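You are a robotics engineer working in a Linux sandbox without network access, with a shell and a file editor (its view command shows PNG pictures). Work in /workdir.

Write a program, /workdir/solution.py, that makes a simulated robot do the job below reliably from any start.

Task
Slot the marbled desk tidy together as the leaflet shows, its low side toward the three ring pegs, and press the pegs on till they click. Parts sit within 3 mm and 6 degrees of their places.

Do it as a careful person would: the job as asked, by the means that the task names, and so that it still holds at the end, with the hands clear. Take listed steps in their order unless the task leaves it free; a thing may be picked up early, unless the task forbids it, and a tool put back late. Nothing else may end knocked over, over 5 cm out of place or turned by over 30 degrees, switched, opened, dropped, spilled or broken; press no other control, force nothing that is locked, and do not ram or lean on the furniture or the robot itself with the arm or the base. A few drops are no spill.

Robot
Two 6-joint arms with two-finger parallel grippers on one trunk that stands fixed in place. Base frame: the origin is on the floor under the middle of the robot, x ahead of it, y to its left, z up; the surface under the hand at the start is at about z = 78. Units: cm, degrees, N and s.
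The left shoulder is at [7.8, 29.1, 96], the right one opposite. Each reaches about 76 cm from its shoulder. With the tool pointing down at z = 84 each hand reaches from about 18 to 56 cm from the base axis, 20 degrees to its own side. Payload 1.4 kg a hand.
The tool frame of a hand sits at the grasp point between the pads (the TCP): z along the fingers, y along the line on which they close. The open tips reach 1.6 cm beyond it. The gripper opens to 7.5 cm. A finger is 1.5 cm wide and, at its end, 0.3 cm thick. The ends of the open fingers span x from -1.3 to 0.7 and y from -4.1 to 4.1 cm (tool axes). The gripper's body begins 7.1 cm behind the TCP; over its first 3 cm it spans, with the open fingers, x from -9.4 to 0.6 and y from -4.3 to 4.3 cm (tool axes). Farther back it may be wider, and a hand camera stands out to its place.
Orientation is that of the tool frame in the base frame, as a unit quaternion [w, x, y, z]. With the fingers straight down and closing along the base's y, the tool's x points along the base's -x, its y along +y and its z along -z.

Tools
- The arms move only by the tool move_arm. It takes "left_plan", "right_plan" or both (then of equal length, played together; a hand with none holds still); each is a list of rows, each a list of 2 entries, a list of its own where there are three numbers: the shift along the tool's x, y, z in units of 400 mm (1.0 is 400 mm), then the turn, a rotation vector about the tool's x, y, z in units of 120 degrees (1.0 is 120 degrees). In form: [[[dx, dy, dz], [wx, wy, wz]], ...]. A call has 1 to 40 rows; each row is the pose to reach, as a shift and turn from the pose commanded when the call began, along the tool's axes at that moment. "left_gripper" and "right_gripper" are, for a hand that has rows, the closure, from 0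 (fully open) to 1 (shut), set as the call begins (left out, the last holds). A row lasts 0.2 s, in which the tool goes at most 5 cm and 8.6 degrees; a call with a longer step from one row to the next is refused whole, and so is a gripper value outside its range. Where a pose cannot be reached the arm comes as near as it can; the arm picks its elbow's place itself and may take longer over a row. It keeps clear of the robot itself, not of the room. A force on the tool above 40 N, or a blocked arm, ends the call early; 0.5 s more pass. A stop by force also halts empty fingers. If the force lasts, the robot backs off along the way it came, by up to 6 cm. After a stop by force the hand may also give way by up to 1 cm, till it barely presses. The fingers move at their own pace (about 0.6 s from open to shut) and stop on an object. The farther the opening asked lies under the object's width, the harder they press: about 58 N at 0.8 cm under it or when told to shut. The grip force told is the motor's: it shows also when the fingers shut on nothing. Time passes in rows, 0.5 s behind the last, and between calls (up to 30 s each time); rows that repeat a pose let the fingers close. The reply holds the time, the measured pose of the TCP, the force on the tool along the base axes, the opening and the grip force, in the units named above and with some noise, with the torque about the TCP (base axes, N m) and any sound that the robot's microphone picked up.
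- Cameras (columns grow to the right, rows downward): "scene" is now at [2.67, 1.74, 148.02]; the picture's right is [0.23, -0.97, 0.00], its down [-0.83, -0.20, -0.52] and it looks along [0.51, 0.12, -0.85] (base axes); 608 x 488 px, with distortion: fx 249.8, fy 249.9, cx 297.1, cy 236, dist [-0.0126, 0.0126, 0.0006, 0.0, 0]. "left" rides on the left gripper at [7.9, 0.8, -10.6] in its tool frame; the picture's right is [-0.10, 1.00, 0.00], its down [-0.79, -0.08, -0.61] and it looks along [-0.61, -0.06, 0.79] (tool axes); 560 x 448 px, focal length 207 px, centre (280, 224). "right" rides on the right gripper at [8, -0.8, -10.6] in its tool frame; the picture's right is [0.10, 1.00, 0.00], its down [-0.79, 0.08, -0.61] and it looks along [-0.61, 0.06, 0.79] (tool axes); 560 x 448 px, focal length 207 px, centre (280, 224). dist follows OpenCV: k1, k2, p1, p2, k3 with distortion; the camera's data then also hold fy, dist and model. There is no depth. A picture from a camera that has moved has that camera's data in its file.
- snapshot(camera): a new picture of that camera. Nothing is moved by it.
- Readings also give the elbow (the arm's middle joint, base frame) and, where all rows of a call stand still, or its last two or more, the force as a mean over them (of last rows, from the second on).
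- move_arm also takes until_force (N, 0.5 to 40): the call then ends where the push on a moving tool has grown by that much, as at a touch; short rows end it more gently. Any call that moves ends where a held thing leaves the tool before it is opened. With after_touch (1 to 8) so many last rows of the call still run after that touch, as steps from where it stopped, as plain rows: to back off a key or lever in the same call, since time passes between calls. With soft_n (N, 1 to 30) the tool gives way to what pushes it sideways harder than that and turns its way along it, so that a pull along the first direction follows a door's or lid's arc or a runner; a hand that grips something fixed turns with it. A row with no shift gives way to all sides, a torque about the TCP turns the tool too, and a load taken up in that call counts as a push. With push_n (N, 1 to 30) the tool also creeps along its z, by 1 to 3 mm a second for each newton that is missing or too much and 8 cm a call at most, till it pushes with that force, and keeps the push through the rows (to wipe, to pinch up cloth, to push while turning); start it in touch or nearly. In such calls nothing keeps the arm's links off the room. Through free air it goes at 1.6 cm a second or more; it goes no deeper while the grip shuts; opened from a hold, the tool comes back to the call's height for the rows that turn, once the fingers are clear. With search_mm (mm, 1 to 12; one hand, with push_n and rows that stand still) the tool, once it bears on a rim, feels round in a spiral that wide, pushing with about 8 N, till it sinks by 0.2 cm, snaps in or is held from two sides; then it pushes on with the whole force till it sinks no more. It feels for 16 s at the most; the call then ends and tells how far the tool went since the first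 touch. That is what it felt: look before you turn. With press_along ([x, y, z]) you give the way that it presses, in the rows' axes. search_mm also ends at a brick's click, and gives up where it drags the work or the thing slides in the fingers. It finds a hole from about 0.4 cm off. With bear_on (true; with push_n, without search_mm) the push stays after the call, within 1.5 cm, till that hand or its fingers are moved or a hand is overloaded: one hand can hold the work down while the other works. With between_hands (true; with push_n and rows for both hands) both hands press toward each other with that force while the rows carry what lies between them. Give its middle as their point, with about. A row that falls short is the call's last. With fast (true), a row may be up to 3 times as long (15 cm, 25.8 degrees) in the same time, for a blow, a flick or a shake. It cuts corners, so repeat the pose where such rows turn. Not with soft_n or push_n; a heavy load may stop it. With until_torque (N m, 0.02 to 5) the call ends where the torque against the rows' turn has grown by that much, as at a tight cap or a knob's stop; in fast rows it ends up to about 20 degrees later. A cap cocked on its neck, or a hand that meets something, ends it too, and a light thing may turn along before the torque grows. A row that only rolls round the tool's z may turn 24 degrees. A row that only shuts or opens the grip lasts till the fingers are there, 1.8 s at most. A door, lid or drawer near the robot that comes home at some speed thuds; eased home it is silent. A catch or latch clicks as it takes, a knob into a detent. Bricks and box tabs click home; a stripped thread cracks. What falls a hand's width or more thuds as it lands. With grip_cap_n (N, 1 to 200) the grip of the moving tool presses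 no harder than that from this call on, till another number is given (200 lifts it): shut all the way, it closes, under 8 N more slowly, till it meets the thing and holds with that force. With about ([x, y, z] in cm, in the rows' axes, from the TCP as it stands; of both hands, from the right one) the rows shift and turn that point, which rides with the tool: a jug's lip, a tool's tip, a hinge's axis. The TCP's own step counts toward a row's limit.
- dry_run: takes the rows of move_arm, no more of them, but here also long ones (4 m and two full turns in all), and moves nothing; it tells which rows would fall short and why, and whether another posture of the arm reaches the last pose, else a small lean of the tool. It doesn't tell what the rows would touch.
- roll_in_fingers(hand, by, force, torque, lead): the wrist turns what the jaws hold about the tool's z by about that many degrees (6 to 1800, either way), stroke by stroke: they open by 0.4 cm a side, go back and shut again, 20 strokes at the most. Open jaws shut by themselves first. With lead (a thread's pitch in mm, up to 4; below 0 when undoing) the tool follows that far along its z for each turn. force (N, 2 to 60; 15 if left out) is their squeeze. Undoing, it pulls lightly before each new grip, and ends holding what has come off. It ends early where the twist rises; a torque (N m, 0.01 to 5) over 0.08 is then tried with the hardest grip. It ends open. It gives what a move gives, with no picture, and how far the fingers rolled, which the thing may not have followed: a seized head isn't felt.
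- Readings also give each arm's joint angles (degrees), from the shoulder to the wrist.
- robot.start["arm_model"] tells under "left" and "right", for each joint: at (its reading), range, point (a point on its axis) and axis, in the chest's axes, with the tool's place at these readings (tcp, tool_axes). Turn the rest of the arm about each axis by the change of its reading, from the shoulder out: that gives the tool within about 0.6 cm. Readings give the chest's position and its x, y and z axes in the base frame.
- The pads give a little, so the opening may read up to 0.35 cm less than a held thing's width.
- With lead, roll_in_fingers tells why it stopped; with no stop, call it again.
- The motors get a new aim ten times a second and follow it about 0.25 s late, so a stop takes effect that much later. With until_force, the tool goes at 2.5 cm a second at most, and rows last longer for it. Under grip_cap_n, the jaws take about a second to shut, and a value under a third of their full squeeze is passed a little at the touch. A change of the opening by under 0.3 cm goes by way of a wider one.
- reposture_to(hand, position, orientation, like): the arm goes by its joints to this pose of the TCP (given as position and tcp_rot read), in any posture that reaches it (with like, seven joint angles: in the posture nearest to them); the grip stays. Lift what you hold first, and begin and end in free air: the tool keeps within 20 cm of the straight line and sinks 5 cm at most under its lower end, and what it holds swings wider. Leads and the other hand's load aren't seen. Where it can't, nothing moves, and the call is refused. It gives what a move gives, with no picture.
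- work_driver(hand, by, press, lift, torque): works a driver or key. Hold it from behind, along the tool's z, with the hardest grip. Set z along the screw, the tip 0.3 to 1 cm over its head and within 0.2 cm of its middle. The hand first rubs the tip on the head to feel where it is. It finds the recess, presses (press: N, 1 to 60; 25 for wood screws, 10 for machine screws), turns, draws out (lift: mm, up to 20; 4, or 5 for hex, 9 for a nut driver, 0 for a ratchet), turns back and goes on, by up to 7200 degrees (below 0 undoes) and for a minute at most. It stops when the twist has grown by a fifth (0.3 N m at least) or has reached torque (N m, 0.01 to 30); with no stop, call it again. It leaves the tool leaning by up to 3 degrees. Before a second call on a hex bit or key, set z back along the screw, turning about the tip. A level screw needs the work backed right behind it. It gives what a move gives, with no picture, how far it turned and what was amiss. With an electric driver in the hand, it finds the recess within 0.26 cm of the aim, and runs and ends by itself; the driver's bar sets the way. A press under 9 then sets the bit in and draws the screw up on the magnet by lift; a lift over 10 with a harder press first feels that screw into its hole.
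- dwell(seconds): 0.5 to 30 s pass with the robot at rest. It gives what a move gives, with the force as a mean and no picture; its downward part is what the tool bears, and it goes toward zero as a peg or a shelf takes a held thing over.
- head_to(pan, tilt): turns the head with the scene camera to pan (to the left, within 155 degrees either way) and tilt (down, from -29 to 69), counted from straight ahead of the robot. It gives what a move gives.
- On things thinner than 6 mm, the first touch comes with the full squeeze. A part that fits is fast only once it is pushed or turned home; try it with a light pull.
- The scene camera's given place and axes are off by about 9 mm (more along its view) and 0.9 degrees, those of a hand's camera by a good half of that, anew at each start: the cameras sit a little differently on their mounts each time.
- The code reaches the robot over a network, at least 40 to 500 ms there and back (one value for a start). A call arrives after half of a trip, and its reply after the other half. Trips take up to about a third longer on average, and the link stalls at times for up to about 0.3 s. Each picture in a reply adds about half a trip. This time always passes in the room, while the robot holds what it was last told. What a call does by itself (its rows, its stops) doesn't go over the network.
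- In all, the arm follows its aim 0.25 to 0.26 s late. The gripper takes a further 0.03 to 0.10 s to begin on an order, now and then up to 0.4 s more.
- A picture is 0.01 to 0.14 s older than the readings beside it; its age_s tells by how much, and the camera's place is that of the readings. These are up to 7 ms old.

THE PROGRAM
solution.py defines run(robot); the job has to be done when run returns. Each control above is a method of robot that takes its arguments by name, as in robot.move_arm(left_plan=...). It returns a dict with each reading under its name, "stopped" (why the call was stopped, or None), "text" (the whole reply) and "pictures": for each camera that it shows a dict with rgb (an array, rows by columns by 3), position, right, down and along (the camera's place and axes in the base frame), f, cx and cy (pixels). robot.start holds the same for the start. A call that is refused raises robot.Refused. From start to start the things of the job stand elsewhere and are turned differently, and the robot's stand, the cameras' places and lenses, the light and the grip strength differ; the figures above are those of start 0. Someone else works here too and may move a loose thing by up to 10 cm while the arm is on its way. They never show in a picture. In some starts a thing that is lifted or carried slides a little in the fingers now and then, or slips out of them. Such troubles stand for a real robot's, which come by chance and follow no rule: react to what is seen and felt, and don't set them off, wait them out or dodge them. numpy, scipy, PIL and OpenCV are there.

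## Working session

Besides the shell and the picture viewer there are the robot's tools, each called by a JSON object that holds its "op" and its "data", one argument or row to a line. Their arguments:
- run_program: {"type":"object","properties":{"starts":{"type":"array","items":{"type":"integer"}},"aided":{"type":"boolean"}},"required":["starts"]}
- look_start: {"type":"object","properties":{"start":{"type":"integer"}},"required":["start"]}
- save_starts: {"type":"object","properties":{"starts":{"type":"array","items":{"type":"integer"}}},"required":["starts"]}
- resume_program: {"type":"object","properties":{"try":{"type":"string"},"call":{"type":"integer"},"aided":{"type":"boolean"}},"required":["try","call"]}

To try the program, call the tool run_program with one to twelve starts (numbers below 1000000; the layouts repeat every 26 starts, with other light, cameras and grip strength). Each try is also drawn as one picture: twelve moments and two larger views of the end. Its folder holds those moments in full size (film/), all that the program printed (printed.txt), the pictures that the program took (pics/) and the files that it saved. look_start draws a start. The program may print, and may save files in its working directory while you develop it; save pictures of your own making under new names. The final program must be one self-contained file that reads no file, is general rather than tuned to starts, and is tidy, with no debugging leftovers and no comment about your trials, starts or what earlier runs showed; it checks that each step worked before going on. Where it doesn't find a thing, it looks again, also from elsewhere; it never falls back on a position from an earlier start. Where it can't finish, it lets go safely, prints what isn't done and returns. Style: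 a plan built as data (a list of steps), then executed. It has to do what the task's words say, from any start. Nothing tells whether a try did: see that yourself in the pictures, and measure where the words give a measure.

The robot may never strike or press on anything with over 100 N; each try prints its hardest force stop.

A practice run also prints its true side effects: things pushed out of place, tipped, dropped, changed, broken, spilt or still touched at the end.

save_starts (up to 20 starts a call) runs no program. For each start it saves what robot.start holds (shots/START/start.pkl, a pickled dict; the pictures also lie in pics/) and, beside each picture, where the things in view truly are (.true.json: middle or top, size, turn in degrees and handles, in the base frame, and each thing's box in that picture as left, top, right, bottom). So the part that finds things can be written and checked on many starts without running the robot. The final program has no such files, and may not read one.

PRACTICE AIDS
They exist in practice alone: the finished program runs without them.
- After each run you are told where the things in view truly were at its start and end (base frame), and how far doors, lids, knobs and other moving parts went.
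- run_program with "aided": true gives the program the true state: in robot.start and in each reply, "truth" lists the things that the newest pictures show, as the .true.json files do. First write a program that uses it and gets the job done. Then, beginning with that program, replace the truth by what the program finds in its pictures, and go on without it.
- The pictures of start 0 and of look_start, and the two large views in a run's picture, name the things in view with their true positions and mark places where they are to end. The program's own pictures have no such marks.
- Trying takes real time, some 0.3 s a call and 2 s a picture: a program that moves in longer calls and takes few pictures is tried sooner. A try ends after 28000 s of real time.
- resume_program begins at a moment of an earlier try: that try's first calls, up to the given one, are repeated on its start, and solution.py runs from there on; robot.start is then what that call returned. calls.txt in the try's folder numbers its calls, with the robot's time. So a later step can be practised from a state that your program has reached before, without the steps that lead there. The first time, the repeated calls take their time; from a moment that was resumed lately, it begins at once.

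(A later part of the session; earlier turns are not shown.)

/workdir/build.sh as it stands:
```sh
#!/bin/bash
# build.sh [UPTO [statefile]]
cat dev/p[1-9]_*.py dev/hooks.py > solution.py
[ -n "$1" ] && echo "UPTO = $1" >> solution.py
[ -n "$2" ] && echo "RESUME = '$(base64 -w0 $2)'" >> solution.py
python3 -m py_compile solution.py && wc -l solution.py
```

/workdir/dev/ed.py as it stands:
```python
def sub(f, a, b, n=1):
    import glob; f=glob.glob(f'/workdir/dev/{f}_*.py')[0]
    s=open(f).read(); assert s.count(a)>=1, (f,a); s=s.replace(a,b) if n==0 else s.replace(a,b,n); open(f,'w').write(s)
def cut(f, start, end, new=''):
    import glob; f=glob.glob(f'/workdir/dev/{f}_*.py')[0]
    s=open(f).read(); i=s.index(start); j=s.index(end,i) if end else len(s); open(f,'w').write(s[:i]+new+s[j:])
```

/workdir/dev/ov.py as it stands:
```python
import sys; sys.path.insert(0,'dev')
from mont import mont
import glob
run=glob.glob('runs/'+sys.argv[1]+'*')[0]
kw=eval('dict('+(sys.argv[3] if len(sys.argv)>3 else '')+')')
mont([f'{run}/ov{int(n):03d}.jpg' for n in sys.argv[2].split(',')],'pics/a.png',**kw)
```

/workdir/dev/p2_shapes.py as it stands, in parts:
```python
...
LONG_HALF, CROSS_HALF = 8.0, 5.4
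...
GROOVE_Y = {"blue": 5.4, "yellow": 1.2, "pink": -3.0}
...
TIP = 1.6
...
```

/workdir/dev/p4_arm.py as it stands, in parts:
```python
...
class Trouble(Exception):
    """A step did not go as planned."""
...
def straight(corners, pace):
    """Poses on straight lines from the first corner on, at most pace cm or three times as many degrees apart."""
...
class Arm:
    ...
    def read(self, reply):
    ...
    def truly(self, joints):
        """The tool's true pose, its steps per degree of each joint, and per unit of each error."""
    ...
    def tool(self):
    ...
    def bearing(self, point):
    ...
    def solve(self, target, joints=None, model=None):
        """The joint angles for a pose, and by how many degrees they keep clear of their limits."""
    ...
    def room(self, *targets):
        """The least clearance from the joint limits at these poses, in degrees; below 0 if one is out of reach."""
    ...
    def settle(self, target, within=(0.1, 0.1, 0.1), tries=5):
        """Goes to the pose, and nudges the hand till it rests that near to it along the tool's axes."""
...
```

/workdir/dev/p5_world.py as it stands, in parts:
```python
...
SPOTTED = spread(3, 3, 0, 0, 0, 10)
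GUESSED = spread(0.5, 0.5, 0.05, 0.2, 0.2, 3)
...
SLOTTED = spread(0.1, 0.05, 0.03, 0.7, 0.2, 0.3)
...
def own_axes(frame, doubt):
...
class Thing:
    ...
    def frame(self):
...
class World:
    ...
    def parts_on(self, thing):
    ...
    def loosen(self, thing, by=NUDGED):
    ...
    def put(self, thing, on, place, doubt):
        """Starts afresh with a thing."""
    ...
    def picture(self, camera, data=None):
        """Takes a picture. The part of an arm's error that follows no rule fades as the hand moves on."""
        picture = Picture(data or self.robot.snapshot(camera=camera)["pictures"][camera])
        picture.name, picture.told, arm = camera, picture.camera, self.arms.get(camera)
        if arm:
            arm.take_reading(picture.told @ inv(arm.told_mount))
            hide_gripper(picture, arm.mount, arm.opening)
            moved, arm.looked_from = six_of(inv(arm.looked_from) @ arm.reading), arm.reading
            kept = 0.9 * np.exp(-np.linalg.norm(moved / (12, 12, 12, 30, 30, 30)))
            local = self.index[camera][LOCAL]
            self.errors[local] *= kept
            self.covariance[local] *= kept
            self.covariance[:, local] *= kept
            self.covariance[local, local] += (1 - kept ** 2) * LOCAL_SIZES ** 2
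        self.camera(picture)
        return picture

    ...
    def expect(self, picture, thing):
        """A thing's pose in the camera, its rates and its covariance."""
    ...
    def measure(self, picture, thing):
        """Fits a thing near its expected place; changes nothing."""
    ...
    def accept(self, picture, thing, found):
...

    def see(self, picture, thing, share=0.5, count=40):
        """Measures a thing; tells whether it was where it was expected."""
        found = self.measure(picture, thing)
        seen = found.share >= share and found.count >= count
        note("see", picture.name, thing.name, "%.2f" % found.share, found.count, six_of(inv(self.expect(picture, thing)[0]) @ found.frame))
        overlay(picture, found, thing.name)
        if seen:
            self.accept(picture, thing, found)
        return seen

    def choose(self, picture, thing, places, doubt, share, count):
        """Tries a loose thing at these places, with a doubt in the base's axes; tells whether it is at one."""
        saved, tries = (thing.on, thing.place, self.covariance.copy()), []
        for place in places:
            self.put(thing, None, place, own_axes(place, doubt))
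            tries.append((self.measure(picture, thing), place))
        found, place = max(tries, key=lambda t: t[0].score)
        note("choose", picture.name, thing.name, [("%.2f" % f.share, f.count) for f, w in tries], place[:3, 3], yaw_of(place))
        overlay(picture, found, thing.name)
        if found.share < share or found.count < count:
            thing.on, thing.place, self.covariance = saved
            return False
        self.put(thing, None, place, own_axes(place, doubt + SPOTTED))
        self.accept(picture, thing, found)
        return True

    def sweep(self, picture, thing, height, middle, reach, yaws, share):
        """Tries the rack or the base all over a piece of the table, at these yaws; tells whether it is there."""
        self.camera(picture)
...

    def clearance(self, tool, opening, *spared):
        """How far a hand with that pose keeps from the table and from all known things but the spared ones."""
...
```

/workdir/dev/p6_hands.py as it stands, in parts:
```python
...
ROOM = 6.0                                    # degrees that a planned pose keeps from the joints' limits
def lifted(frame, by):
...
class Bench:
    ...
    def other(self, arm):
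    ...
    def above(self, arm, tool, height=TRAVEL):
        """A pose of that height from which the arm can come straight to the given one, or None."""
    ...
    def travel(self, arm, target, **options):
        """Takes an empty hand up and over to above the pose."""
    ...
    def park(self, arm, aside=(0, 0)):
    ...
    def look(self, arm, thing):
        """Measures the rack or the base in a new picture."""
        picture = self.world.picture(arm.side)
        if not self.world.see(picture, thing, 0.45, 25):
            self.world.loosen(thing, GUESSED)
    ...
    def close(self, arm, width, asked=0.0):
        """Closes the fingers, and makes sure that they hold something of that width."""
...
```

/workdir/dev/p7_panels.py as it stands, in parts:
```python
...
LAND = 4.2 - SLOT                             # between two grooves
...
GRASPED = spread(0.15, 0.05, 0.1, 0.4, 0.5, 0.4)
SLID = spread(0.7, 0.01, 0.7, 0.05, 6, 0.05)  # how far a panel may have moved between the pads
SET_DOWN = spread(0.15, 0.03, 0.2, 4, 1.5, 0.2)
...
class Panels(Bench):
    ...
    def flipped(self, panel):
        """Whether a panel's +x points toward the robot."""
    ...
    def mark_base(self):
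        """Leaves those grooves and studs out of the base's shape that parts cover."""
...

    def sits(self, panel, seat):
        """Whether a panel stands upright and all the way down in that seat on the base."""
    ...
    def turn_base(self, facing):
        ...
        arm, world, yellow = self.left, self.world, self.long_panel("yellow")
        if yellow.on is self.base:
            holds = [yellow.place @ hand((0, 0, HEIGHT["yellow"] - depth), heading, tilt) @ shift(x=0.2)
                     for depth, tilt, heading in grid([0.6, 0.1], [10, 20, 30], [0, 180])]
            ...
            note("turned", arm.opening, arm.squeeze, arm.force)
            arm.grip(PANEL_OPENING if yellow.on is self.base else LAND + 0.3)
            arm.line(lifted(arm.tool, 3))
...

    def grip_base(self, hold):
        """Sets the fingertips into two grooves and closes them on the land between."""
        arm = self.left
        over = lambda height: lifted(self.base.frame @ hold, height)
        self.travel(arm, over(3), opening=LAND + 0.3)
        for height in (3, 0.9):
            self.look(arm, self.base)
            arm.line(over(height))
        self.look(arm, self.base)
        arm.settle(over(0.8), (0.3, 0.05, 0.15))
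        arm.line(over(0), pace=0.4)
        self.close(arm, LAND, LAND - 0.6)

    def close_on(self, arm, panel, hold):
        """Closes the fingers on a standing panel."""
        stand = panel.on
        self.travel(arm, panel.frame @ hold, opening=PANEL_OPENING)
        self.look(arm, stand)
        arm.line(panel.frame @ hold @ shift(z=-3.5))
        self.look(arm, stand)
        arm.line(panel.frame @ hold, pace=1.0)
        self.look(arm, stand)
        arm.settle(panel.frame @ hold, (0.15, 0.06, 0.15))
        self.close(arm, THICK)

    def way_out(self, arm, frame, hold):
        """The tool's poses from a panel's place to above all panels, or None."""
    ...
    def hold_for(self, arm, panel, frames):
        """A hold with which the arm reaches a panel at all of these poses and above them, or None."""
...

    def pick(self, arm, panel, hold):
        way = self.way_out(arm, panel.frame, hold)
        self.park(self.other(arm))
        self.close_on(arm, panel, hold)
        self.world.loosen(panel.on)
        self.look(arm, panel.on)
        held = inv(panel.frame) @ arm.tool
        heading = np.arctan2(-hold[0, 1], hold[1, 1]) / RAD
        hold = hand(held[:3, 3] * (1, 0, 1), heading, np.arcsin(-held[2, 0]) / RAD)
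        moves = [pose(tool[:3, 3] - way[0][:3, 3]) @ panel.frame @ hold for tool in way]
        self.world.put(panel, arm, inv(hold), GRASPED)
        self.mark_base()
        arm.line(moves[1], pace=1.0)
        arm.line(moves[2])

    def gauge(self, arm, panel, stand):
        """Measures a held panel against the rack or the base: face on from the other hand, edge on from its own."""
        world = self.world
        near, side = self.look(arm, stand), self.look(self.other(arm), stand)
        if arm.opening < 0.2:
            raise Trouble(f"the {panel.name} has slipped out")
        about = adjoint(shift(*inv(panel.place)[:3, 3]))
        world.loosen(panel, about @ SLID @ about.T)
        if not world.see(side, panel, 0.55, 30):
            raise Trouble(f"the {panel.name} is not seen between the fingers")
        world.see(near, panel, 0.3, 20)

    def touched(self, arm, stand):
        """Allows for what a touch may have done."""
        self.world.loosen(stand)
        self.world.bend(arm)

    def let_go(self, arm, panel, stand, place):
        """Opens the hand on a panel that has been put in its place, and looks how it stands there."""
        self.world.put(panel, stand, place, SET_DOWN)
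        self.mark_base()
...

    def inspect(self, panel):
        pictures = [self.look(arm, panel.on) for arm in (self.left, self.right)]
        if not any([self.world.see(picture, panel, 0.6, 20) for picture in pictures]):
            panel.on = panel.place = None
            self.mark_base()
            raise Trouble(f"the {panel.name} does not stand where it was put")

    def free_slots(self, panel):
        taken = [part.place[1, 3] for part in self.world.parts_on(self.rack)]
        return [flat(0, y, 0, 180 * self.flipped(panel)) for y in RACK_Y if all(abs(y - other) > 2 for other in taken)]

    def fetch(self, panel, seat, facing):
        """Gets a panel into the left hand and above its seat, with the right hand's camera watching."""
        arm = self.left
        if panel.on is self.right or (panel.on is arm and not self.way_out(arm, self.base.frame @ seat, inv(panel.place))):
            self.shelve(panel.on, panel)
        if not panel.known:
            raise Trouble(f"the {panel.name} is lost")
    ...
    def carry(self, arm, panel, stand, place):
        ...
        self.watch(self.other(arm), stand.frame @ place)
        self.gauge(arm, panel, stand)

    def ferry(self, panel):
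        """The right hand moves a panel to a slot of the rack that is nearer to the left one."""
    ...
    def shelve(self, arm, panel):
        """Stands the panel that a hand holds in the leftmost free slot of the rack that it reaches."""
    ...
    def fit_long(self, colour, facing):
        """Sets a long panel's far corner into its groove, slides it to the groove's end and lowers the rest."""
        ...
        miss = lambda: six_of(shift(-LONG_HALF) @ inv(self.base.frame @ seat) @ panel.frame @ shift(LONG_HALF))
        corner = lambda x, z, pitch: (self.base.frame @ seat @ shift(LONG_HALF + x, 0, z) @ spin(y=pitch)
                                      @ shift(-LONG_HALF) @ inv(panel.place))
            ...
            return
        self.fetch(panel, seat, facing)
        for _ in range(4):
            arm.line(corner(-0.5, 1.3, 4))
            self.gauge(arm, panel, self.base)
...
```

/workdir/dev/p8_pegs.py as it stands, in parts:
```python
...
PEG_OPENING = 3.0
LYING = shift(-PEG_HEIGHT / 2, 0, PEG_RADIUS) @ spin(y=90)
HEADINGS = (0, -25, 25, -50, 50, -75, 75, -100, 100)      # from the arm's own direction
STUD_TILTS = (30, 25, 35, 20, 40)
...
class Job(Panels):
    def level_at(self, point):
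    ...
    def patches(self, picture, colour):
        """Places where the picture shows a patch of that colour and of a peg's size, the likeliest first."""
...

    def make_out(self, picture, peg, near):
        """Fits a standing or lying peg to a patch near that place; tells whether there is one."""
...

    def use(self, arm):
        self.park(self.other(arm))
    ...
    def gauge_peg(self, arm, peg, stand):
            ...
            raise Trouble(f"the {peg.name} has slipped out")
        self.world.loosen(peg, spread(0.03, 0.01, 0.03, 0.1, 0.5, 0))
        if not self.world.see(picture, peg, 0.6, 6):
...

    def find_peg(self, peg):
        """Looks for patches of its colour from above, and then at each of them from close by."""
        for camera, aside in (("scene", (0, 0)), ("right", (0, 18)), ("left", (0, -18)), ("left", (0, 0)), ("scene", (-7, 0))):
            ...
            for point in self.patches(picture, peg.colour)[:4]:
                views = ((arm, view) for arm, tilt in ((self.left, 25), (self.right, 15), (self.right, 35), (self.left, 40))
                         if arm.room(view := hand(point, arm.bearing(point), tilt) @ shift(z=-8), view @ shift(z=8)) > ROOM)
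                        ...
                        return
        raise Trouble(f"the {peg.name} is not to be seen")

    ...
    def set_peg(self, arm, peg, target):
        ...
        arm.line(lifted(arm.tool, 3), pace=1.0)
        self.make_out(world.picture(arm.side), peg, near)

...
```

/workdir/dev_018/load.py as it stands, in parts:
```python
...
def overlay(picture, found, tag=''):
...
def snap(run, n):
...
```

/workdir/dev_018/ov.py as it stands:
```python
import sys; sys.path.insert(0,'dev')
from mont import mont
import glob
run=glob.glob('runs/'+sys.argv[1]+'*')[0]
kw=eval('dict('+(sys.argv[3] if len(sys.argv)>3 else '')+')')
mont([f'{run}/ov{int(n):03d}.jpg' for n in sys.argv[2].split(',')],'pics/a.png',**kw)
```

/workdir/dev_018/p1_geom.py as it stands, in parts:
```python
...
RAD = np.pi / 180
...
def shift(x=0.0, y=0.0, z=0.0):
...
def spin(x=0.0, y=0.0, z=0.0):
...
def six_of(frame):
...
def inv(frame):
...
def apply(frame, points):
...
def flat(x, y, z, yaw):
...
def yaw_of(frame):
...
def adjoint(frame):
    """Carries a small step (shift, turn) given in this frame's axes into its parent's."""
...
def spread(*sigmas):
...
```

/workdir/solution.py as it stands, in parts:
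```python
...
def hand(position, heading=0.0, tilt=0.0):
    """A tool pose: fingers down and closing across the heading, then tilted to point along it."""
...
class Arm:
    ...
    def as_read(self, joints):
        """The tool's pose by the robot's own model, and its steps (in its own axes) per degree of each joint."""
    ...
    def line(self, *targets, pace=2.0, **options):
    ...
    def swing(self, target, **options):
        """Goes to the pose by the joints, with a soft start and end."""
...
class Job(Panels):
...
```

```bash
cd /workdir && grep -E "right .* panel|INSPECT|TROUBLE|=====|CORNER|DOWN" runs/020_start14/log.txt | cut -c1-120
```

```text
  0    0 ===== 0 survey []
  3    2 ===== 1 fit_long ['blue', -135]
 34   52 see right blue panel 0.86 106 [-0.05  0.02  0.02  0.07 -0.18  0.07]
 37   56 see right blue panel 0.93 120 [-0.02 -0.04 -0.04  0.01  0.27 -0.01]
 43   63 CORNER [-0.35 -0.08  0.1  -0.04  3.61 -0.2 ] [-1.6 -0.2  0.9]
 45   67 DOWN [-0.04 -0.06 -0.12 -0.05  0.51  0.07] [1.  0.4 3.7]
 50   72 see right blue panel 0.88 103 [ 0.05 -0.02 -0.01  0.05 -0.09  0.  ]
 50   72 INSPECT blue panel [-0.01 -0.01 -0.03 -0.07  0.08 -0.01]
 50   72 ===== 2 fit_long ['yellow', -135]
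 66   99 see right yellow panel 0.57 72 [ 0.01 -0.    0.   -0.1   0.02  0.15]
 80  115 see right yellow panel 0.60 67 [ 0.02  0.01 -0.02  0.63  0.05  0.07]
 80  115 INSPECT yellow panel [ 0.04 -0.    0.07 -0.6  -0.21  0.01]
 95  145 see right yellow panel 0.82 85 [ 0.03 -0.08  0.06 -0.03  0.39  0.06]
 98  148 see right yellow panel 0.78 36 [ 0.03  0.05 -0.03 -0.01 -0.2   0.01]
103  154 CORNER [-0.51 -0.03  0.19  0.07  3.86  0.09] [-1.5  0.7  1.1]
105  158 DOWN [-0.02  0.03 -0.02 -0.37  0.74  0.21] [-0.1  2.5  8.8]
110  163 see right yellow panel 0.64 25 [ 0.05 -0.1   0.07 -0.02  0.16 -0.  ]
110  163 INSPECT yellow panel [-0.01  0.   -0.04 -0.07 -0.12  0.03]
110  163 ===== 3 fit_long ['pink', -135]
125  195 see right pink panel 0.78 68 [ 0.2   0.01 -0.4  -0.02 -2.68  0.01]
128  198 see right pink panel 0.44 24 [-0.    0.04 -0.07 -0.    0.03 -0.  ]
128  198 TROUBLE the pink panel is not seen between the fingers
133  205 see right pink panel 0.80 72 [ 0.03  0.01 -0.02 -0.01 -0.15 -0.01]
136  208 see right pink panel 0.51 27 [-0.09  0.13 -0.09 -0.    0.33 -0.  ]
136  208 TROUBLE the pink panel is not seen between the fingers
141  215 see right pink panel 0.80 70 [-0.01 -0.03  0.02 -0.02  0.09 -0.01]
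144  218 see right pink panel 0.60 32 [-0.02 -0.02 -0.08 -0.    0.11  0.  ]
150  225 CORNER [-0.43 -0.03  0.11  0.43  3.7  -0.13] [ 0.9 -0.1  1.6]
152  230 DOWN [-0.01  0.02 -0.16  0.04  0.83  0.26] [0.6 1.9 5.7]
157  235 see right pink panel 0.78 31 [ 0.05 -0.03  0.   -0.04  0.18  0.  ]
157  235 INSPECT pink panel [-0.   -0.   -0.05 -0.11  0.02  0.04]
157  235 ===== 4 fit_cross [4, 2.2, -135]
171  259 TROUBLE the left arm cannot reach far enough
178  275 see right teal panel 0.71 49 [-0.02 -0.08 -0.06 -0.04  0.17  0.05]
181  278 see right teal panel 0.65 44 [ 0.   -0.01 -0.06 -0.01 -0.15 -0.02]
199  300 see right teal panel 0.65 22 [ 0.09  0.08  0.1   0.   -0.17  0.01]
199  300 INSPECT teal panel [-0.02  0.    0.01  0.    0.28  0.08]
199  300 ===== 5 fit_cross [0, -2.2, -25]
230  355 see right teal panel 0.90 64 [-0.02  0.03  0.02  0.03  0.09  0.04]
233  358 see right teal panel 0.91 67 [-0.04  0.06 -0.06  0.02  0.6  -0.  ]
253  380 see right teal panel 0.71 20 [-0.09 -0.04  0.13 -0.03  0.31 -0.01]
253  380 INSPECT teal panel [-0.07  0.01  0.05 -0.07  0.38 -0.08]
253  380 ===== 6 fit_cross [2, 6.6, -25]
268  409 see right teal panel 0.76 54 [-0.06  0.08 -0.01  0.01  0.67 -0.  ]
272  412 see right teal panel 0.82 61 [-0.02  0.08 -0.06  0.   -0.07 -0.  ]
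291  434 see right teal panel 0.51 29 [-0.02 -0.05  0.1  -0.01  0.13  0.01]
291  434 INSPECT teal panel [ 0.01  0.   -0.04 -0.09  0.02 -0.05]
291  434 ===== 7 fit_cross [6, -6.6, -25]
307  461 see right teal panel 0.65 31 [ 0.07  0.01  0.04 -0.06  0.16  0.01]
318  474 see right teal panel 0.72 46 [-0.02  0.02  0.08 -0.98 -0.4   0.1 ]
318  474 INSPECT teal panel [-0.07 -0.    0.07  0.    0.49  0.08]
335  506 see right teal panel 0.82 59 [ 0.04  0.05  0.01  0.02 -0.66  0.03]
338  508 see right teal panel 0.92 67 [-0.03  0.03 -0.02  0.02 -0.06  0.01]
357  530 see right teal panel 0.62 16 [ 0.02 -0.05  0.07 -0.05 -0.92  0.02]
357  530 INSPECT teal panel [ 0.06  0.01 -0.04  0.27  0.48 -0.09]
```

```bash
cd /workdir && sed -n 12,26p runs/020_start6/log.txt | cut -c1-120; grep -nE "HOVER|CORNER|DOWN|blue panel" runs/020_start19/log.txt | head -14 | cut -c1-120; ls runs/020_start6/ov0[23]*; python3 dev/ov.py 020_start6 10,31 'cols=2,scale=0.7'
```

```text
 16   28 turned 3.6 40.4 [0.2 1.8 0. ]
 19   30 see left base 0.98 452 [ 0.1  -0.   -0.    0.66 -0.52 -0.86]
 19   30 turn 72.41018783630176 72.41018783630176
 23   43 see left base 1.00 387 [-0.03 -0.17  0.03  0.6   0.47 -0.15]
 25   46 see left base 0.98 456 [ 0.06 -0.12 -0.03  0.33  0.14  0.04]
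 27   48 see left base 0.95 449 [-0.08 -0.04 -0.03  0.09  0.02 -0.1 ]
 34   56 gripped 3.07 4.9 [-1.1  0.3  7.2]
 34   56 TROUBLE the left hand closed to 3.07 cm, not on what it was meant to hold
 36   59 turn 72.31397484397331 72.31397484397331
 38   60 see left base 1.00 433 [-0.03 -0.07  0.12  0.01  0.06 -0.02]
 40   63 see left base 0.98 471 [ 0.17  0.1  -0.06  0.04 -0.    0.21]
 42   64 see left base 0.94 457 [ 0.07  0.03 -0.    0.06  0.03  0.05]
 47   70 gripped 2.94 0.1 [ 0.9 -1.   8.4]
 47   70 TROUBLE the left hand closed to 2.94 cm, not on what it was meant to hold
 49   74 turn 72.29558081731358 72.29558081731358
29: 46   93 see right blue panel 0.98 125 [ 0.02  0.14 -0.05  0.09 -0.29  0.14]
30: 46   93 see left blue panel 0.91 120 [-0.01 -0.01  0.03 -0.07  0.01  0.02]
33: 49   97 see right blue panel 0.99 132 [ 0.05 -0.    0.02  0.03  0.16  0.01]
34: 49   97 see left blue panel 0.93 124 [-0.03  0.    0.   -0.01 -0.03  0.03]
35: 51  102 HOVER [-0.53  0.01  0.72 -0.03  3.91 -0.  ]
37: 53  104 CORNER [-0.49 -0.07  0.18  0.05  3.68 -0.18] [0.4 0.2 0.7]
39: 55  109 DOWN [ 0.04  0.03 -0.04 -0.22  0.93  0.39] [-5.9  2.3 10.6]
42: 60  116 see left blue panel 0.59 64 [ 0.02  0.02 -0.13  8.83 -0.17 -0.04]
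43: 60  116 see right blue panel 0.99 115 [ 0.06  0.24 -0.03  7.17 -0.1  -0.12]
44: 60  116 INSPECT blue panel [ 0.09  0.    0.12  7.11 -0.07 -0.03]
45: 60  116 TROUBLE the blue panel does not sit in its groove
48: 62  116 see left blue panel 0.67 101 [-0.04 -0.05  0.07  0.89 -0.28 -0.05]
49: 62  116 see right blue panel 0.97 115 [-0.01  0.15 -0.12  0.02  0.04 -0.02]
57: 80  154 see right blue panel 0.94 121 [-0.1   0.01 -0.21  0.18 -0.01  0.03]
runs/020_start6/ov023.jpg
runs/020_start6/ov025.jpg
runs/020_start6/ov027.jpg
runs/020_start6/ov038.jpgTraceback (most recent call last):
  File "/workdir/dev/ov.py", line 6, in <module>
    mont([f'{run}/ov{int(n):03d}.jpg' for n in sys.argv[2].split(',')],'pics/a.png',**kw)
    ~~~~^^^^^^^^^^^^^^^^^^^^^^^^^^^^^^^^^^^^^^^^^^^^^^^^^^^^^^^^^^^^^^^^^^^^^^^^^^^^^^^^^
  File "/workdir/dev/mont.py", line 5, in mont
    ims=[Image.open(f).convert('RGB') for f in files]
         ~~~~~~~~~~^^^
    fp = builtins.open(filename, "rb")
FileNotFoundError: [Errno 2] No such file or directory: 'runs/020_start6/ov010.jpg'
```

```bash
cd /workdir && sed -n 27,36p runs/020_start6/calls.txt | cut -c1-260; cat > dev/t18.py <<'E'
exec(open('dev/load.py').read())
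def note(*a): pass
for n in (27,42,55):
    job,pic=snap('020_start6',n); job.world.see(pic,job.base)
    print(n,six_of(inv(job.base.frame)@job.left.tool), (inv(job.base.frame)@job.left.tool@shift(z=TIP))[:3,3], job.left.joints, job.left.limits.T[:, :], job.left.force)
E
python3 dev/t18.py; python3 dev/ov.py 020_start6 27,42 'cols=2,scale=0.7'
```

```text
27 47.7 s snapshot
28 49.0 s move_arm
29 49.9 s move_arm
30 50.9 s move_arm
31 51.9 s move_arm
32 53.0 s move_arm
33 54.4 s move_arm
34 55.5 s move_arm
35 57.3 s move_arm
36 59.1 s move_arm
27 [  -0.01   -0.77    2.03 -179.6     0.44    0.06] [-0.01 -0.76  0.43] [  27.87   49.44   71.8    61.87   91.33 -109.56] [[-148.  -88.   14.  -88.    2. -118.]
 [ 173.  118.  175.   88.  178.  118.]] [-1.6  1.7  0.5]
42 [ -0.06  -0.91   2.12 179.89   0.25  -0.51] [-0.07 -0.91  0.52] [  27.53   49.34   71.69   61.73   90.87 -109.18] [[-148.  -88.   14.  -88.    2. -118.]
 [ 173.  118.  175.   88.  178.  118.]] [ 1.6 -1.3  1.7]
55 [ -0.09  -1.06   2.17 179.57   0.04  -0.27] [-0.1  -1.07  0.57] [  27.67   49.28   71.7    61.43   90.91 -109.17] [[-148.  -88.   14.  -88.    2. -118.]
 [ 173.  118.  175.   88.  178.  118.]] [-0.2 -0.1  1.6]
```

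View /workdir/pics/a.png

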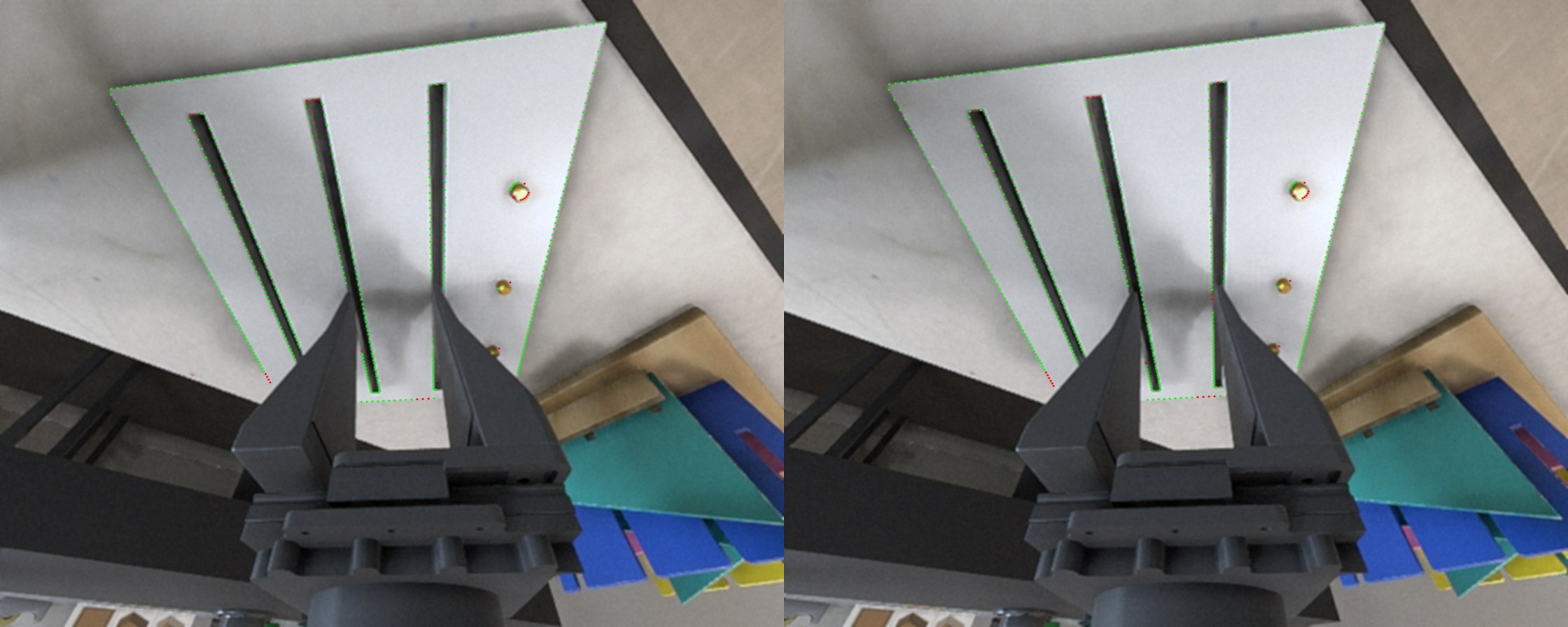

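```bash
cd /workdir && ./build.sh >/dev/null && cat >> solution.py <<'E'
def run(robot):
    job = Job(robot); arm = job.left
    arm.swing(hand((48, 22, 92), -40, 25))
    arm.line(hand((48, 22, 90.5), -40, 25))
    cmd = arm.joints.copy()
    def go(dc):
        nonlocal cmd
        q0 = arm.joints.copy()
        six = six_of(inv(arm.as_read(cmd)[0]) @ arm.as_read(cmd + dc)[0]); cmd = cmd + dc
        arm.read(robot.move_arm(left_plan=[[(six[:3] / 40).tolist(), (six[3:] / 120).tolist()]]))
        return arm.joints - q0
    for j in range(6):
        e = np.eye(6)[j]; s = 0.1 if j < 3 else 0.3
        out = [go(e * d * s) for d in [15, 1, 1] + [-1] * 9 + [3, 3, 3, -6, 6, -15]]
        note("J%d" % j, s, np.array(out)[:, j] / s, "others", np.abs(np.delete(np.array(out), j, 1)).max(0))
E
```

```text
(no output)
```

{"op": "run_program", "data": {
  "starts": [6]
}}

```text
start 6: the program ran to its end; ended at 107 s after 110 calls; force stops 0; side effects: none; picture: runs/021_start6/film.png
truly, at the start (base frame, cm): tidy base middle [49.6, 13.5, 79.1], turned -26.0 degrees; long panel middle [47.3, -18.5, 81.7], turned -3.0 degrees; long panel middle [46.9, -27.2, 82.5], turned -3.0 degrees; long panel middle [47.7, -9.7, 83.2], turned -3.0 degrees; cross panel middle [47.9, -5.3, 83.1], turned -3.0 degrees; cross panel middle [47.5, -14.1, 83.1], turned -3.0 degrees; cross panel middle [47.1, -22.9, 83.1], turned 177.0 degrees; cross panel middle [46.7, -31.6, 83.1], turned -3.0 degrees; ring peg middle [43.6, -35.3, 80.0], turned -8.0 degrees; ring peg middle [59.6, -22.9, 79.1], turned 110.0 degrees; ring peg middle [37.7, -32.3, 80.0], turned 175.0 degrees; panel board middle [47.2, -21.1, 79.4], turned -93.0 degrees
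truly, at the end (base frame, cm): tidy base middle [49.6, 13.5, 79.1], turned -26.0 degrees; long panel middle [47.3, -18.5, 81.7], turned -3.0 degrees; long panel middle [46.9, -27.2, 82.5], turned -3.0 degrees; long panel middle [47.7, -9.7, 83.2], turned -3.0 degrees; cross panel middle [47.9, -5.3, 83.1], turned -3.0 degrees; cross panel middle [47.5, -14.1, 83.1], turned -3.0 degrees; cross panel middle [47.1, -22.9, 83.1], turned 177.0 degrees; cross panel middle [46.7, -31.6, 83.1], turned -3.0 degrees; ring peg middle [43.6, -35.3, 80.0], turned -8.0 degrees; ring peg middle [59.6, -22.9, 79.1], turned 110.0 degrees; ring peg middle [37.7, -32.3, 80.0], turned 175.0 degrees; bottle top middle [65.2, 29.9, 79.1], turned -67.0 degrees; bottle top middle [65.2, 33.7, 79.1], turned -90.0 degrees; bottle top middle [68.8, 29.9, 79.1], turned -21.0 degrees; steel cap dish middle [68.8, 31.8, 78.9], turned -90.0 degrees; bottle top middle [68.8, 33.7, 79.1], turned -44.0 degrees
```

```bash
cd /workdir && cat runs/021_start6/log.txt | cut -c1-220
```

```text
  0    0 J0 0.1 [ 15.75   0.66   1.42   0.22  -1.62  -0.03  -0.93  -0.    -1.33  -0.26  -1.19  -1.88   1.64   3.2    2.92  -5.64   4.12 -12.89] others [0.15 0.34 0.18 0.17 0.32]
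  0    0 J1 0.1 [ 11.68  -0.08   5.48   0.     1.26  -4.7   -1.63   0.87  -0.06  -0.06  -3.27  -0.85   2.88   1.67   4.57  -4.81   0.48 -10.33] others [0.06 0.86 0.74 0.1  0.15]
  0    0 J2 0.1 [17.34  0.99  0.31  1.   -5.51 -0.04 -0.87 -3.46 -0.31 -2.73 -0.41  4.02 -2.81  5.37  1.54 -4.59  6.28 -8.19] others [0.18 0.29 0.59 0.17 0.27]
  0    0 J3 0.3 [ 16.47  -0.65   1.65   0.28  -2.31  -1.03  -0.04  -0.49  -1.73  -1.25  -0.38  -1.69   1.43   3.82   3.19  -5.58   4.81 -14.84] others [0.16 0.23 0.65 0.17 0.17]
  0    0 J4 0.3 [ 14.07   1.18   0.74   0.53  -2.44  -0.34  -0.66  -1.1   -1.1   -0.71  -1.37  -1.04   1.99   4.01   2.75  -5.24   5.63 -14.13] others [0.27 0.15 0.37 0.26 0.44]
  0    0 J5 0.3 [ 13.56   2.06   1.22  -0.52  -1.68  -0.47  -1.59   0.35  -1.15  -1.42  -1.03  -0.95   1.64   3.14   2.79  -4.45   4.94 -13.71] others [0.23 0.27 0.7  0.61 0.42]
```

```bash
cd /workdir && grep -B7 -A6 "cannot reach" runs/020_start14/log.txt | cut -c1-110; sed -n 168,175p runs/020_start14/calls.txt; cat > dev/t18.py <<'E'
exec(open('dev/load.py').read())
def note(*a): pass
job,pic=snap('020_start14',169); a=job.left; p=job.world.panels[4]
hold=job.hold_for(a,p,[p.frame,job.base.frame@flat(2.2,1.2,.05,90)]); print(six_of(hold))
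w1=job.way_out(a,p.frame,hold); w2=job.way_out(a,job.base.frame@flat(2.2,1.2,.05,90),hold)
print([round(a.room(x)) for x in straight([w1[0],w1[1],w1[2]],1.5)],[round(a.room(x)) for x in straight([w1[2],w2[2]],3)])
j1,j2=a.solve(w1[2])[0],a.solve(w2[2])[0]
print([apply(a.truly(j1+t*(j2-j1))[0]@inv(hold),[(-5.4,0,0),(5.4,0,0)])[:,2].min().round(1) for t in np.linspace(0,1,8)],j1,j2)
E
python3 dev/t18.py
```

```text
157  235 INSPECT pink panel [-0.   -0.   -0.05 -0.11  0.02  0.04]
157  235 ===== 4 fit_cross [4, 2.2, -135]
160  249 see left rack 0.78 321 [-0.04 -0.09  0.09  0.02  0.02 -0.05]
162  251 see left rack 0.73 313 [ 0.13  0.08  0.02 -0.07  0.07  0.29]
164  253 see left rack 0.69 292 [ 0.01  0.1  -0.04  0.01 -0.    0.01]
170  259 gripped 0.4 57.1 [-0.3  1.3  0.1]
171  259 see left rack 0.69 286 [ 0.02 -0.03  0.04 -0.09  0.02  0.12]
171  259 TROUBLE the left arm cannot reach far enough
177  275 see left base 0.79 313 [ 0.01 -0.24  0.02 -0.84 -0.36  0.18]
178  275 see right base 0.74 191 [ 0.24  0.13 -0.02  0.07 -0.09  0.19]
178  275 see right teal panel 0.71 49 [-0.02 -0.08 -0.06 -0.04  0.17  0.05]
178  275 see left teal panel 0.86 111 [-0.09 -0.01  0.04 -0.1   0.21 -0.02]
180  278 see left base 0.77 326 [-0.09  0.09 -0.   -0.11 -0.05 -0.09]
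181  278 see right base 0.72 179 [ 0.01 -0.    0.01  0.01  0.   -0.  ]
168 257.1 s move_arm
169 258.0 s move_arm
170 259.3 s move_arm
171 259.4 s snapshot
172 261.1 s move_arm
173 263.0 s move_arm
174 264.6 s move_arm
175 269.2 s move_armTraceback (most recent call last):
  File "/workdir/dev/t18.py", line 3, in <module>
    job,pic=snap('020_start14',169); a=job.left; p=job.world.panels[4]
            ~~~~^^^^^^^^^^^^^^^^^^^
  File "<string>", line 26, in snap
IndexError: list index out of range
```

```bash
cd /workdir && sed -i 's/169/171/' dev/t18.py && cat >> dev/t18.py <<'E'
print(a.joints, a.room(a.tool), six_of(inv(p.frame)@a.tool))
E
python3 dev/t18.py; sed -n 165,173p runs/020_start14/calls.txt
```

```text
[  -2.15    0.      5.53 -166.3     0.     68.88]
[29, 26, 25, 23, 21, 19, 15, 10] [31, 35, 38, 40, 42, 44, 45, 47, 48, 49, 50, 52, 52]
[np.float64(89.3), np.float64(90.6), np.float64(91.5), np.float64(92.0), np.float64(92.1), np.float64(91.7), np.float64(90.7), np.float64(89.3)] [ 56.02  61.51  23.74  66.95 125.71  46.27] [ 20.63   3.41 114.19  34.81 125.68  46.1 ]
[ 52.21  68.73  31.83  53.51 119.98  44.63] 17.83329058240141 [  -2.07    0.02    5.46 -169.14   -0.14   61.11]
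165 254.4 s move_arm
166 255.3 s move_arm
167 256.2 s move_arm
168 257.1 s move_arm
169 258.0 s move_arm
170 259.3 s move_arm
171 259.4 s snapshot
172 261.1 s move_arm
173 263.0 s move_arm
```

```bash
cd /workdir && python3 - <<'E'
exec(open('dev/ed.py').read())
cut('p7','    def grip_base(self','    def close_on','''    def grip_base(self, hold):
        """Sets the fingertips into two grooves and closes them on the land between."""
        arm, aim = self.left, 0.0
        over = lambda height: lifted(self.base.frame @ hold @ shift(y=aim), height)
        self.travel(arm, over(3), opening=LAND + 0.3)
        for height in (3, 1.2):
            self.look(arm, self.base)
            arm.line(over(height))
        self.look(arm, self.base)
        for _ in range(6):
            arm.settle(over(0.75), (0.3, 0.08, 0.2), 2)
            arm.line(over(0), pace=0.2)
            self.touched(arm, self.base)
            self.look(arm, self.base)
            miss = six_of(inv(self.base.frame @ hold) @ arm.tool)
            note("GROOVES", aim, miss, arm.force, arm.opening)
            if miss[2] > -0.25:
                return self.close(arm, LAND, LAND - 0.6)
            aim = np.clip(aim - 0.6 * miss[1], -0.2, 0.2)
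            arm.line(over(1.2), pace=0.5)
            self.touched(arm, self.base)
            self.look(arm, self.base)
        raise Trouble("the fingertips do not go into the grooves")

''')
cut('p7','    def pick(self','    def touched','''    def pick(self, arm, panel, hold):
        self.park(self.other(arm))
        self.close_on(arm, panel, hold)
        self.world.loosen(panel.on)
        self.look(arm, panel.on)
        frame = panel.frame
        held = inv(frame) @ arm.tool
        hold = hand(held[:3, 3] * (1, 0, 1), 180 * self.flipped(panel), np.arcsin(-held[2, 0]) / RAD)
        self.world.put(panel, arm, inv(hold), GRASPED)
        self.mark_base()
        way = self.way_out(arm, frame, hold)
        if not way:
            raise Trouble(f"the {panel.name} cannot be lifted clear")
        arm.line(way[1], pace=1.0)
        arm.line(way[2])

    def gauge(self, arm, panel, stand):
        """Measures a held panel against the rack or the base: face on from the other hand, edge on from its own.

        Tells whether its face was seen.
        """
        world = self.world
        near, side = self.look(arm, stand), self.look(self.other(arm), stand)
        if arm.opening < 0.2:
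            raise Trouble(f"the {panel.name} has slipped out")
        about = adjoint(shift(*inv(panel.place)[:3, 3]))
        seen = world.see(side, panel, 0.55, 30, about @ SLID @ about.T)
        world.see(near, panel, 0.3, 20)
        return seen

''')
sub('p7','''        self.gauge(arm, panel, stand)

''','''        if not self.gauge(arm, panel, stand):
            raise Trouble(f"the {panel.name} is not seen between the fingers")

''')
cut('p5','    def see(self','    def choose','''    def see(self, picture, thing, share=0.5, count=40, moved=0.0):
        """Measures a thing that may have moved by so much; tells whether it was there."""
        saved = self.covariance.copy()
        self.loosen(thing, moved)
        found = self.measure(picture, thing)
        seen = found.share >= share and found.count >= count
        note("see", picture.name, thing.name, "%.2f" % found.share, found.count, six_of(inv(self.expect(picture, thing)[0]) @ found.frame))
        overlay(picture, found, thing.name)
        if seen:
            self.accept(picture, thing, found)
        else:
            self.covariance = saved
        return seen

''')
cut('p6','        if not self.world.see(picture, thing, 0.45, 25):','        return picture','''        if not (self.world.see(picture, thing, 0.45, 25) or self.world.see(picture, thing, 0.5, 25, GUESSED)):
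            thing.place = None
            raise Trouble(f"the {thing.name} is not where it was")
''')
cut('p8','        self.world.loosen(peg, spread(0.03','\n    def find_peg','''        if not self.world.see(picture, peg, 0.6, 6, spread(0.03, 0.01, 0.03, 0.1, 0.5, 0)):
            self.world.see(picture, peg, 0.6, 6, spread(0.3, 0.01, 0.3, 0.1, 6, 0))
''')
sub('p7','self.world.put(panel, stand, place, SET_DOWN)','self.world.put(panel, stand, place, SLOTTED)')
cut('p7','    def inspect(self','    def free_slots','''    def inspect(self, panel):
        """Measures how a panel stands, from both hands."""
        pictures = [self.look(arm, panel.on) for arm in (self.left, self.right)]
        self.world.loosen(panel, SET_DOWN)
        if not any([self.world.see(picture, panel, 0.55, 20) for picture in pictures]):
            panel.on = panel.place = None
            self.mark_base()
            raise Trouble(f"the {panel.name} does not stand where it was put")

''')
sub('p7','''        if panel.on is self.right or (panel.on is arm and not self.way_out(arm, self.base.frame @ seat, inv(panel.place))):
            self.shelve(panel.on, panel)
''','''        for part in self.world.parts_on(self.right) + self.world.parts_on(arm):
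            if part is not panel or part.on is not arm or not self.way_out(arm, self.base.frame @ seat, inv(part.place)):
                self.shelve(part.on, part)
''')
sub('p7','''        corner = lambda x, z, pitch: (self.base.frame @ seat @ shift(LONG_HALF + x, 0, z) @ spin(y=pitch)''','''        corner = lambda x, z, pitch: (self.base.frame @ seat @ shift(LONG_HALF + x, aim * (z > 0), z) @ spin(y=pitch)''')
sub('p7','''        self.fetch(panel, seat, facing)
        for _ in range(4):
            arm.line(corner(-0.5, 1.3, 4))''','''        self.fetch(panel, seat, facing)
        for _ in range(5):
            arm.line(corner(-0.5, 1.3, 4))''')
sub('p7','aim * (z > 0)','0')
sub('p7','''            return
        self.fetch(panel, seat, facing)
        arm.settle(tool(8.7)''','''            return
        if not self.crossed():
            for colour in GROOVE_Y:
                self.fit_long(colour, facing)
        self.fetch(panel, seat, facing)
        arm.settle(tool(8.7)''')
sub('p7','''    def sits(self''','''    def crossed(self):
        """Whether a cross panel ties the long ones together."""
        return any(part.colour == "teal" for part in self.world.parts_on(self.base))

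    def sits(self''')
sub('p7','''        if yellow.on is self.base:
            holds = [yellow''','''        if self.crossed():
            holds = [yellow''')
sub('p7','''            if yellow.on is self.base:
                self.close_on''','''            if self.crossed():
                self.close_on''')
sub('p7','PANEL_OPENING if yellow.on is self.base else','PANEL_OPENING if self.crossed() else')
E
sed -n '/def turn_base/,/def grip_base/p' dev/p7_panels.py
```

```text
    def turn_base(self, facing):
        """Turns the base till its high side points that many degrees left of the arm's own direction."""
        arm, world, yellow = self.left, self.world, self.long_panel("yellow")
        if self.crossed():
            holds = [yellow.place @ hand((0, 0, HEIGHT["yellow"] - depth), heading, tilt) @ shift(x=0.2)
                     for depth, tilt, heading in grid([0.6, 0.1], [10, 20, 30], [0, 180])]
            holds = [hold for hold in holds if world.clearance(self.base.frame @ hold, PANEL_OPENING, yellow) > 0.2]
        else:
            lands = [-0.9] if world.parts_on(self.base) else [-0.9, 3.3]
            holds = [hand((0, y, -0.5), heading, tilt) @ shift(z=-TIP) for tilt, y, heading in grid([0, 15, 30], lands, [0, 180])]
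        for _ in range(5):
            due = wrap(arm.bearing(self.home()) + facing - 90 - yaw_of(self.base.frame))
            if abs(due) < 8 and np.linalg.norm(self.base.frame[:2, 3] - self.home()) < 3:
                return
            turned, hold = first(((turned, hold) for turned in (due, due - 360 * np.sign(due), due / 2, 0) for hold in holds
                                  if abs(turned) < 200 and arm.room(lifted(self.base.frame @ hold, 3), *straight(
                                      [frame @ hold for frame in self.base_way(turned)], 8)) > ROOM), "the base is out of reach")
            note("turn", due, turned)
            self.park(self.right)
            if self.crossed():
                self.close_on(arm, yellow, inv(yellow.place) @ hold)
            else:
                self.grip_base(hold)
            world.loosen(self.base)
            self.look(arm, self.base)
            held = inv(self.base.frame) @ arm.tool
            try:
                arm.trace([frame @ held for frame in straight(self.base_way(turned), 1.2)])
            finally:
                now = arm.tool @ inv(held)
                world.put(self.base, None, flat(*now[:2, 3], TABLE + BASE_HEIGHT, yaw_of(now)), GUESSED)
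            note("turned", arm.opening, arm.squeeze, arm.force)
            arm.grip(PANEL_OPENING if self.crossed() else LAND + 0.3)
            arm.line(lifted(arm.tool, 3))
            self.look(arm, self.base)
        raise Trouble("the base does not follow the hand")

    def grip_base(self, hold):
```

```bash
cd /workdir && python3 - <<'E'
exec(open('dev/ed.py').read())
sub('p7','''        if self.crossed():
            holds = [yellow''','''        if yellow.on is self.base:
            holds = [yellow''')
sub('p7','''            if self.crossed():
                self.close_on''','''            if yellow.on is self.base:
                self.close_on''')
sub('p7','PANEL_OPENING if self.crossed() else','PANEL_OPENING if yellow.on is self.base else')
cut('p7','    def crossed(self','    def sits(self')
sub('p7','if not self.crossed():','if all(part.colour != "teal" for part in self.world.parts_on(self.base)):')
cut('p5','    def choose(self','    def sweep','''    def trials(self, picture, thing, places, doubt):
        """Fits a loose thing at each of these places, with a doubt in the base's axes; changes nothing."""
        saved, fits = (thing.on, thing.place, self.covariance.copy()), []
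        for place in places:
            self.put(thing, None, place, own_axes(place, doubt))
            fits.append(self.measure(picture, thing))
        thing.on, thing.place, self.covariance = saved
        return fits

    def choose(self, picture, thing, places, doubt, share, count):
        """Tells whether a loose thing is at one of these places, and notes it."""
        tries = list(zip(self.trials(picture, thing, places, doubt), places))
        found, place = max(tries, key=lambda t: t[0].score)
        note("choose", picture.name, thing.name, [("%.2f" % f.share, f.count) for f, w in tries], place[:3, 3], yaw_of(place))
        overlay(picture, found, thing.name)
        if found.share < share or found.count < count:
            return False
        self.put(thing, None, place, own_axes(place, doubt + SPOTTED))
        self.accept(picture, thing, found)
        return True

''')
sub('p8','''HEADINGS = (''','''PEG_POSES = [np.eye(4)] + [spin(z=yaw) @ LYING for yaw in range(0, 360, 30)]
PATCH = spread(0.3, 0.3, 0.05, 0.3, 0.3, 10)
HEADINGS = (''')
cut('p8','    def make_out(self','    def use(','''    def view_of(self, arm, point, aside):
        """A pose from which a hand's camera sees that point from close by and from that side, or None."""
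        views = (hand(point, arm.bearing(point) + aside, tilt) @ shift(z=-8) for tilt in (15, 25, 35, 45))
        return next((view for view in views if arm.room(view) > ROOM and self.above(arm, view) is not None), None)

    def examine(self, arm, peg, point):
        """Tells whether the patch near that point is the peg. It takes two views to tell how a peg rests."""
        world, shares = self.world, np.zeros(len(PEG_POSES))
        for aside in (-30, 30):
            view = self.view_of(arm, point, aside)
            if view is not None:
                self.travel(self.use(arm), view, opening=PEG_OPENING + 1)
                if world.clearance(view, PEG_OPENING + 1) > 1.5:
                    arm.line(view)
            picture = world.picture(arm.side)
            world.see(picture, self.rack)
            near = [other for other in self.patches(picture, peg.colour) if np.linalg.norm(other - point) < 12]
            if not near:
                return False
            point = min(near, key=lambda other: np.linalg.norm(other - point))
            places = [flat(*point[:2], self.level_at(point), 0) @ way for way in PEG_POSES]
            shares += [found.share for found in world.trials(picture, peg, places, PATCH)]
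            note("examine", shares)
        shares[0] += 0.05
        return world.choose(picture, peg, [places[shares.argmax()]], PATCH, 0.7, 12)

''')
cut('p8','                views = ((arm, view) for arm, tilt','        raise Trouble(f"the {peg.name} is not to be seen")','''                arms = [arm for arm in (self.left, self.right) if self.view_of(arm, point, 0) is not None]
                if arms and self.examine(min(arms, key=lambda arm: np.linalg.norm(point - arm.points[0]) - 8 * (arm is self.left)), peg, point):
                    return
''')
sub('p8','self.make_out(world.picture(arm.side), peg, near)','self.examine(arm, peg, near)')
E
ls runs/020_start14/state*; ./build.sh 99 runs/020_start14/state08_357.pkl
```

```text
runs/020_start14/state00_0.pkl
runs/020_start14/state01_3.pkl
runs/020_start14/state02_50.pkl
runs/020_start14/state03_110.pkl
runs/020_start14/state04_157.pkl
runs/020_start14/state05_199.pkl
runs/020_start14/state06_253.pkl
runs/020_start14/state07_291.pkl
runs/020_start14/state08_357.pkl
1808 solution.py
```

{"op": "resume_program", "data": {
  "try": "020_start14",
  "call": 357
}}

```text
start 14: the program ran to its end; ended at 536 s after 5 calls; force stops 0; side effects: none; picture: runs/022_start14/film.png
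truly, at the start (base frame, cm): tidy base middle [42.4, 21.8, 79.1], turned 167.0 degrees; long panel middle [44.3, -9.1, 81.7], turned 2.0 degrees; long panel middle [44.6, -17.8, 82.5], turned 2.0 degrees; long panel middle [44.0, -0.3, 83.2], turned 2.0 degrees; cross panel middle [43.8, 4.1, 83.1], turned 2.0 degrees; cross panel middle [44.1, -4.7, 83.1], turned 2.0 degrees; cross panel middle [44.4, -13.4, 83.1], turned -178.0 degrees; cross panel middle [44.7, -22.2, 83.1], turned 2.0 degrees; ring peg middle [31.7, -7.0, 79.1], turned 50.0 degrees; ring peg middle [55.4, -13.7, 78.9], turned -84.0 degrees; ring peg middle [30.5, -20.0, 79.1], turned -75.0 degrees; panel board middle [44.3, -11.6, 79.4], turned -88.0 degrees; dial middle [57.5, -66.0, 82.8], turned to 0.0 degrees (shut 0.0, open 355.0); kitchen timer middle [57.5, -66.0, 79.7], turned -90.0 degrees; heart charm middle [65.1, 1.1, 78.5], turned -90.0 degrees
truly, at the end (base frame, cm): tidy base middle [42.3, 21.3, 79.1], turned -130.0 degrees; long panel middle [40.1, 23.3, 81.7], turned 50.0 degrees; long panel middle [43.3, 20.6, 82.5], turned 49.0 degrees; long panel middle [46.5, 17.8, 83.2], turned 49.0 degrees; cross panel middle [44.7, 22.3, 83.8], turned -41.0 degrees; cross panel middle [39.0, 15.6, 83.8], turned -40.0 degrees; cross panel middle [41.8, 18.9, 83.8], turned -41.0 degrees; cross panel middle [47.6, 25.6, 83.8], turned -41.0 degrees; ring peg middle [31.7, -7.0, 79.1], turned 50.0 degrees; ring peg middle [30.5, -20.0, 79.1], turned -75.0 degrees; panel board middle [44.3, -11.6, 79.4], turned -88.0 degrees; bottle top middle [60.2, 34.9, 79.1], turned -67.0 degrees; rose charm middle [66.5, 6.5, 78.5], turned -90.0 degrees; bottle top middle [60.2, 38.7, 79.1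], turned -90.0 degrees; heart charm middle [65.1, 1.1, 78.5], turned -90.0 degrees; steel cap dish middle [63.8, 36.8, 78.9], turned -90.0 degrees
truly, parts that move: dial turns from 0 (shut) to 355 (open) degrees: 0 at the start, 0 to 0 on the way, 0 at the end
  the left arm fell short
  the left arm fell short
  the left arm fell short
  the left arm fell short
NOT DONE press on the first orange peg
```

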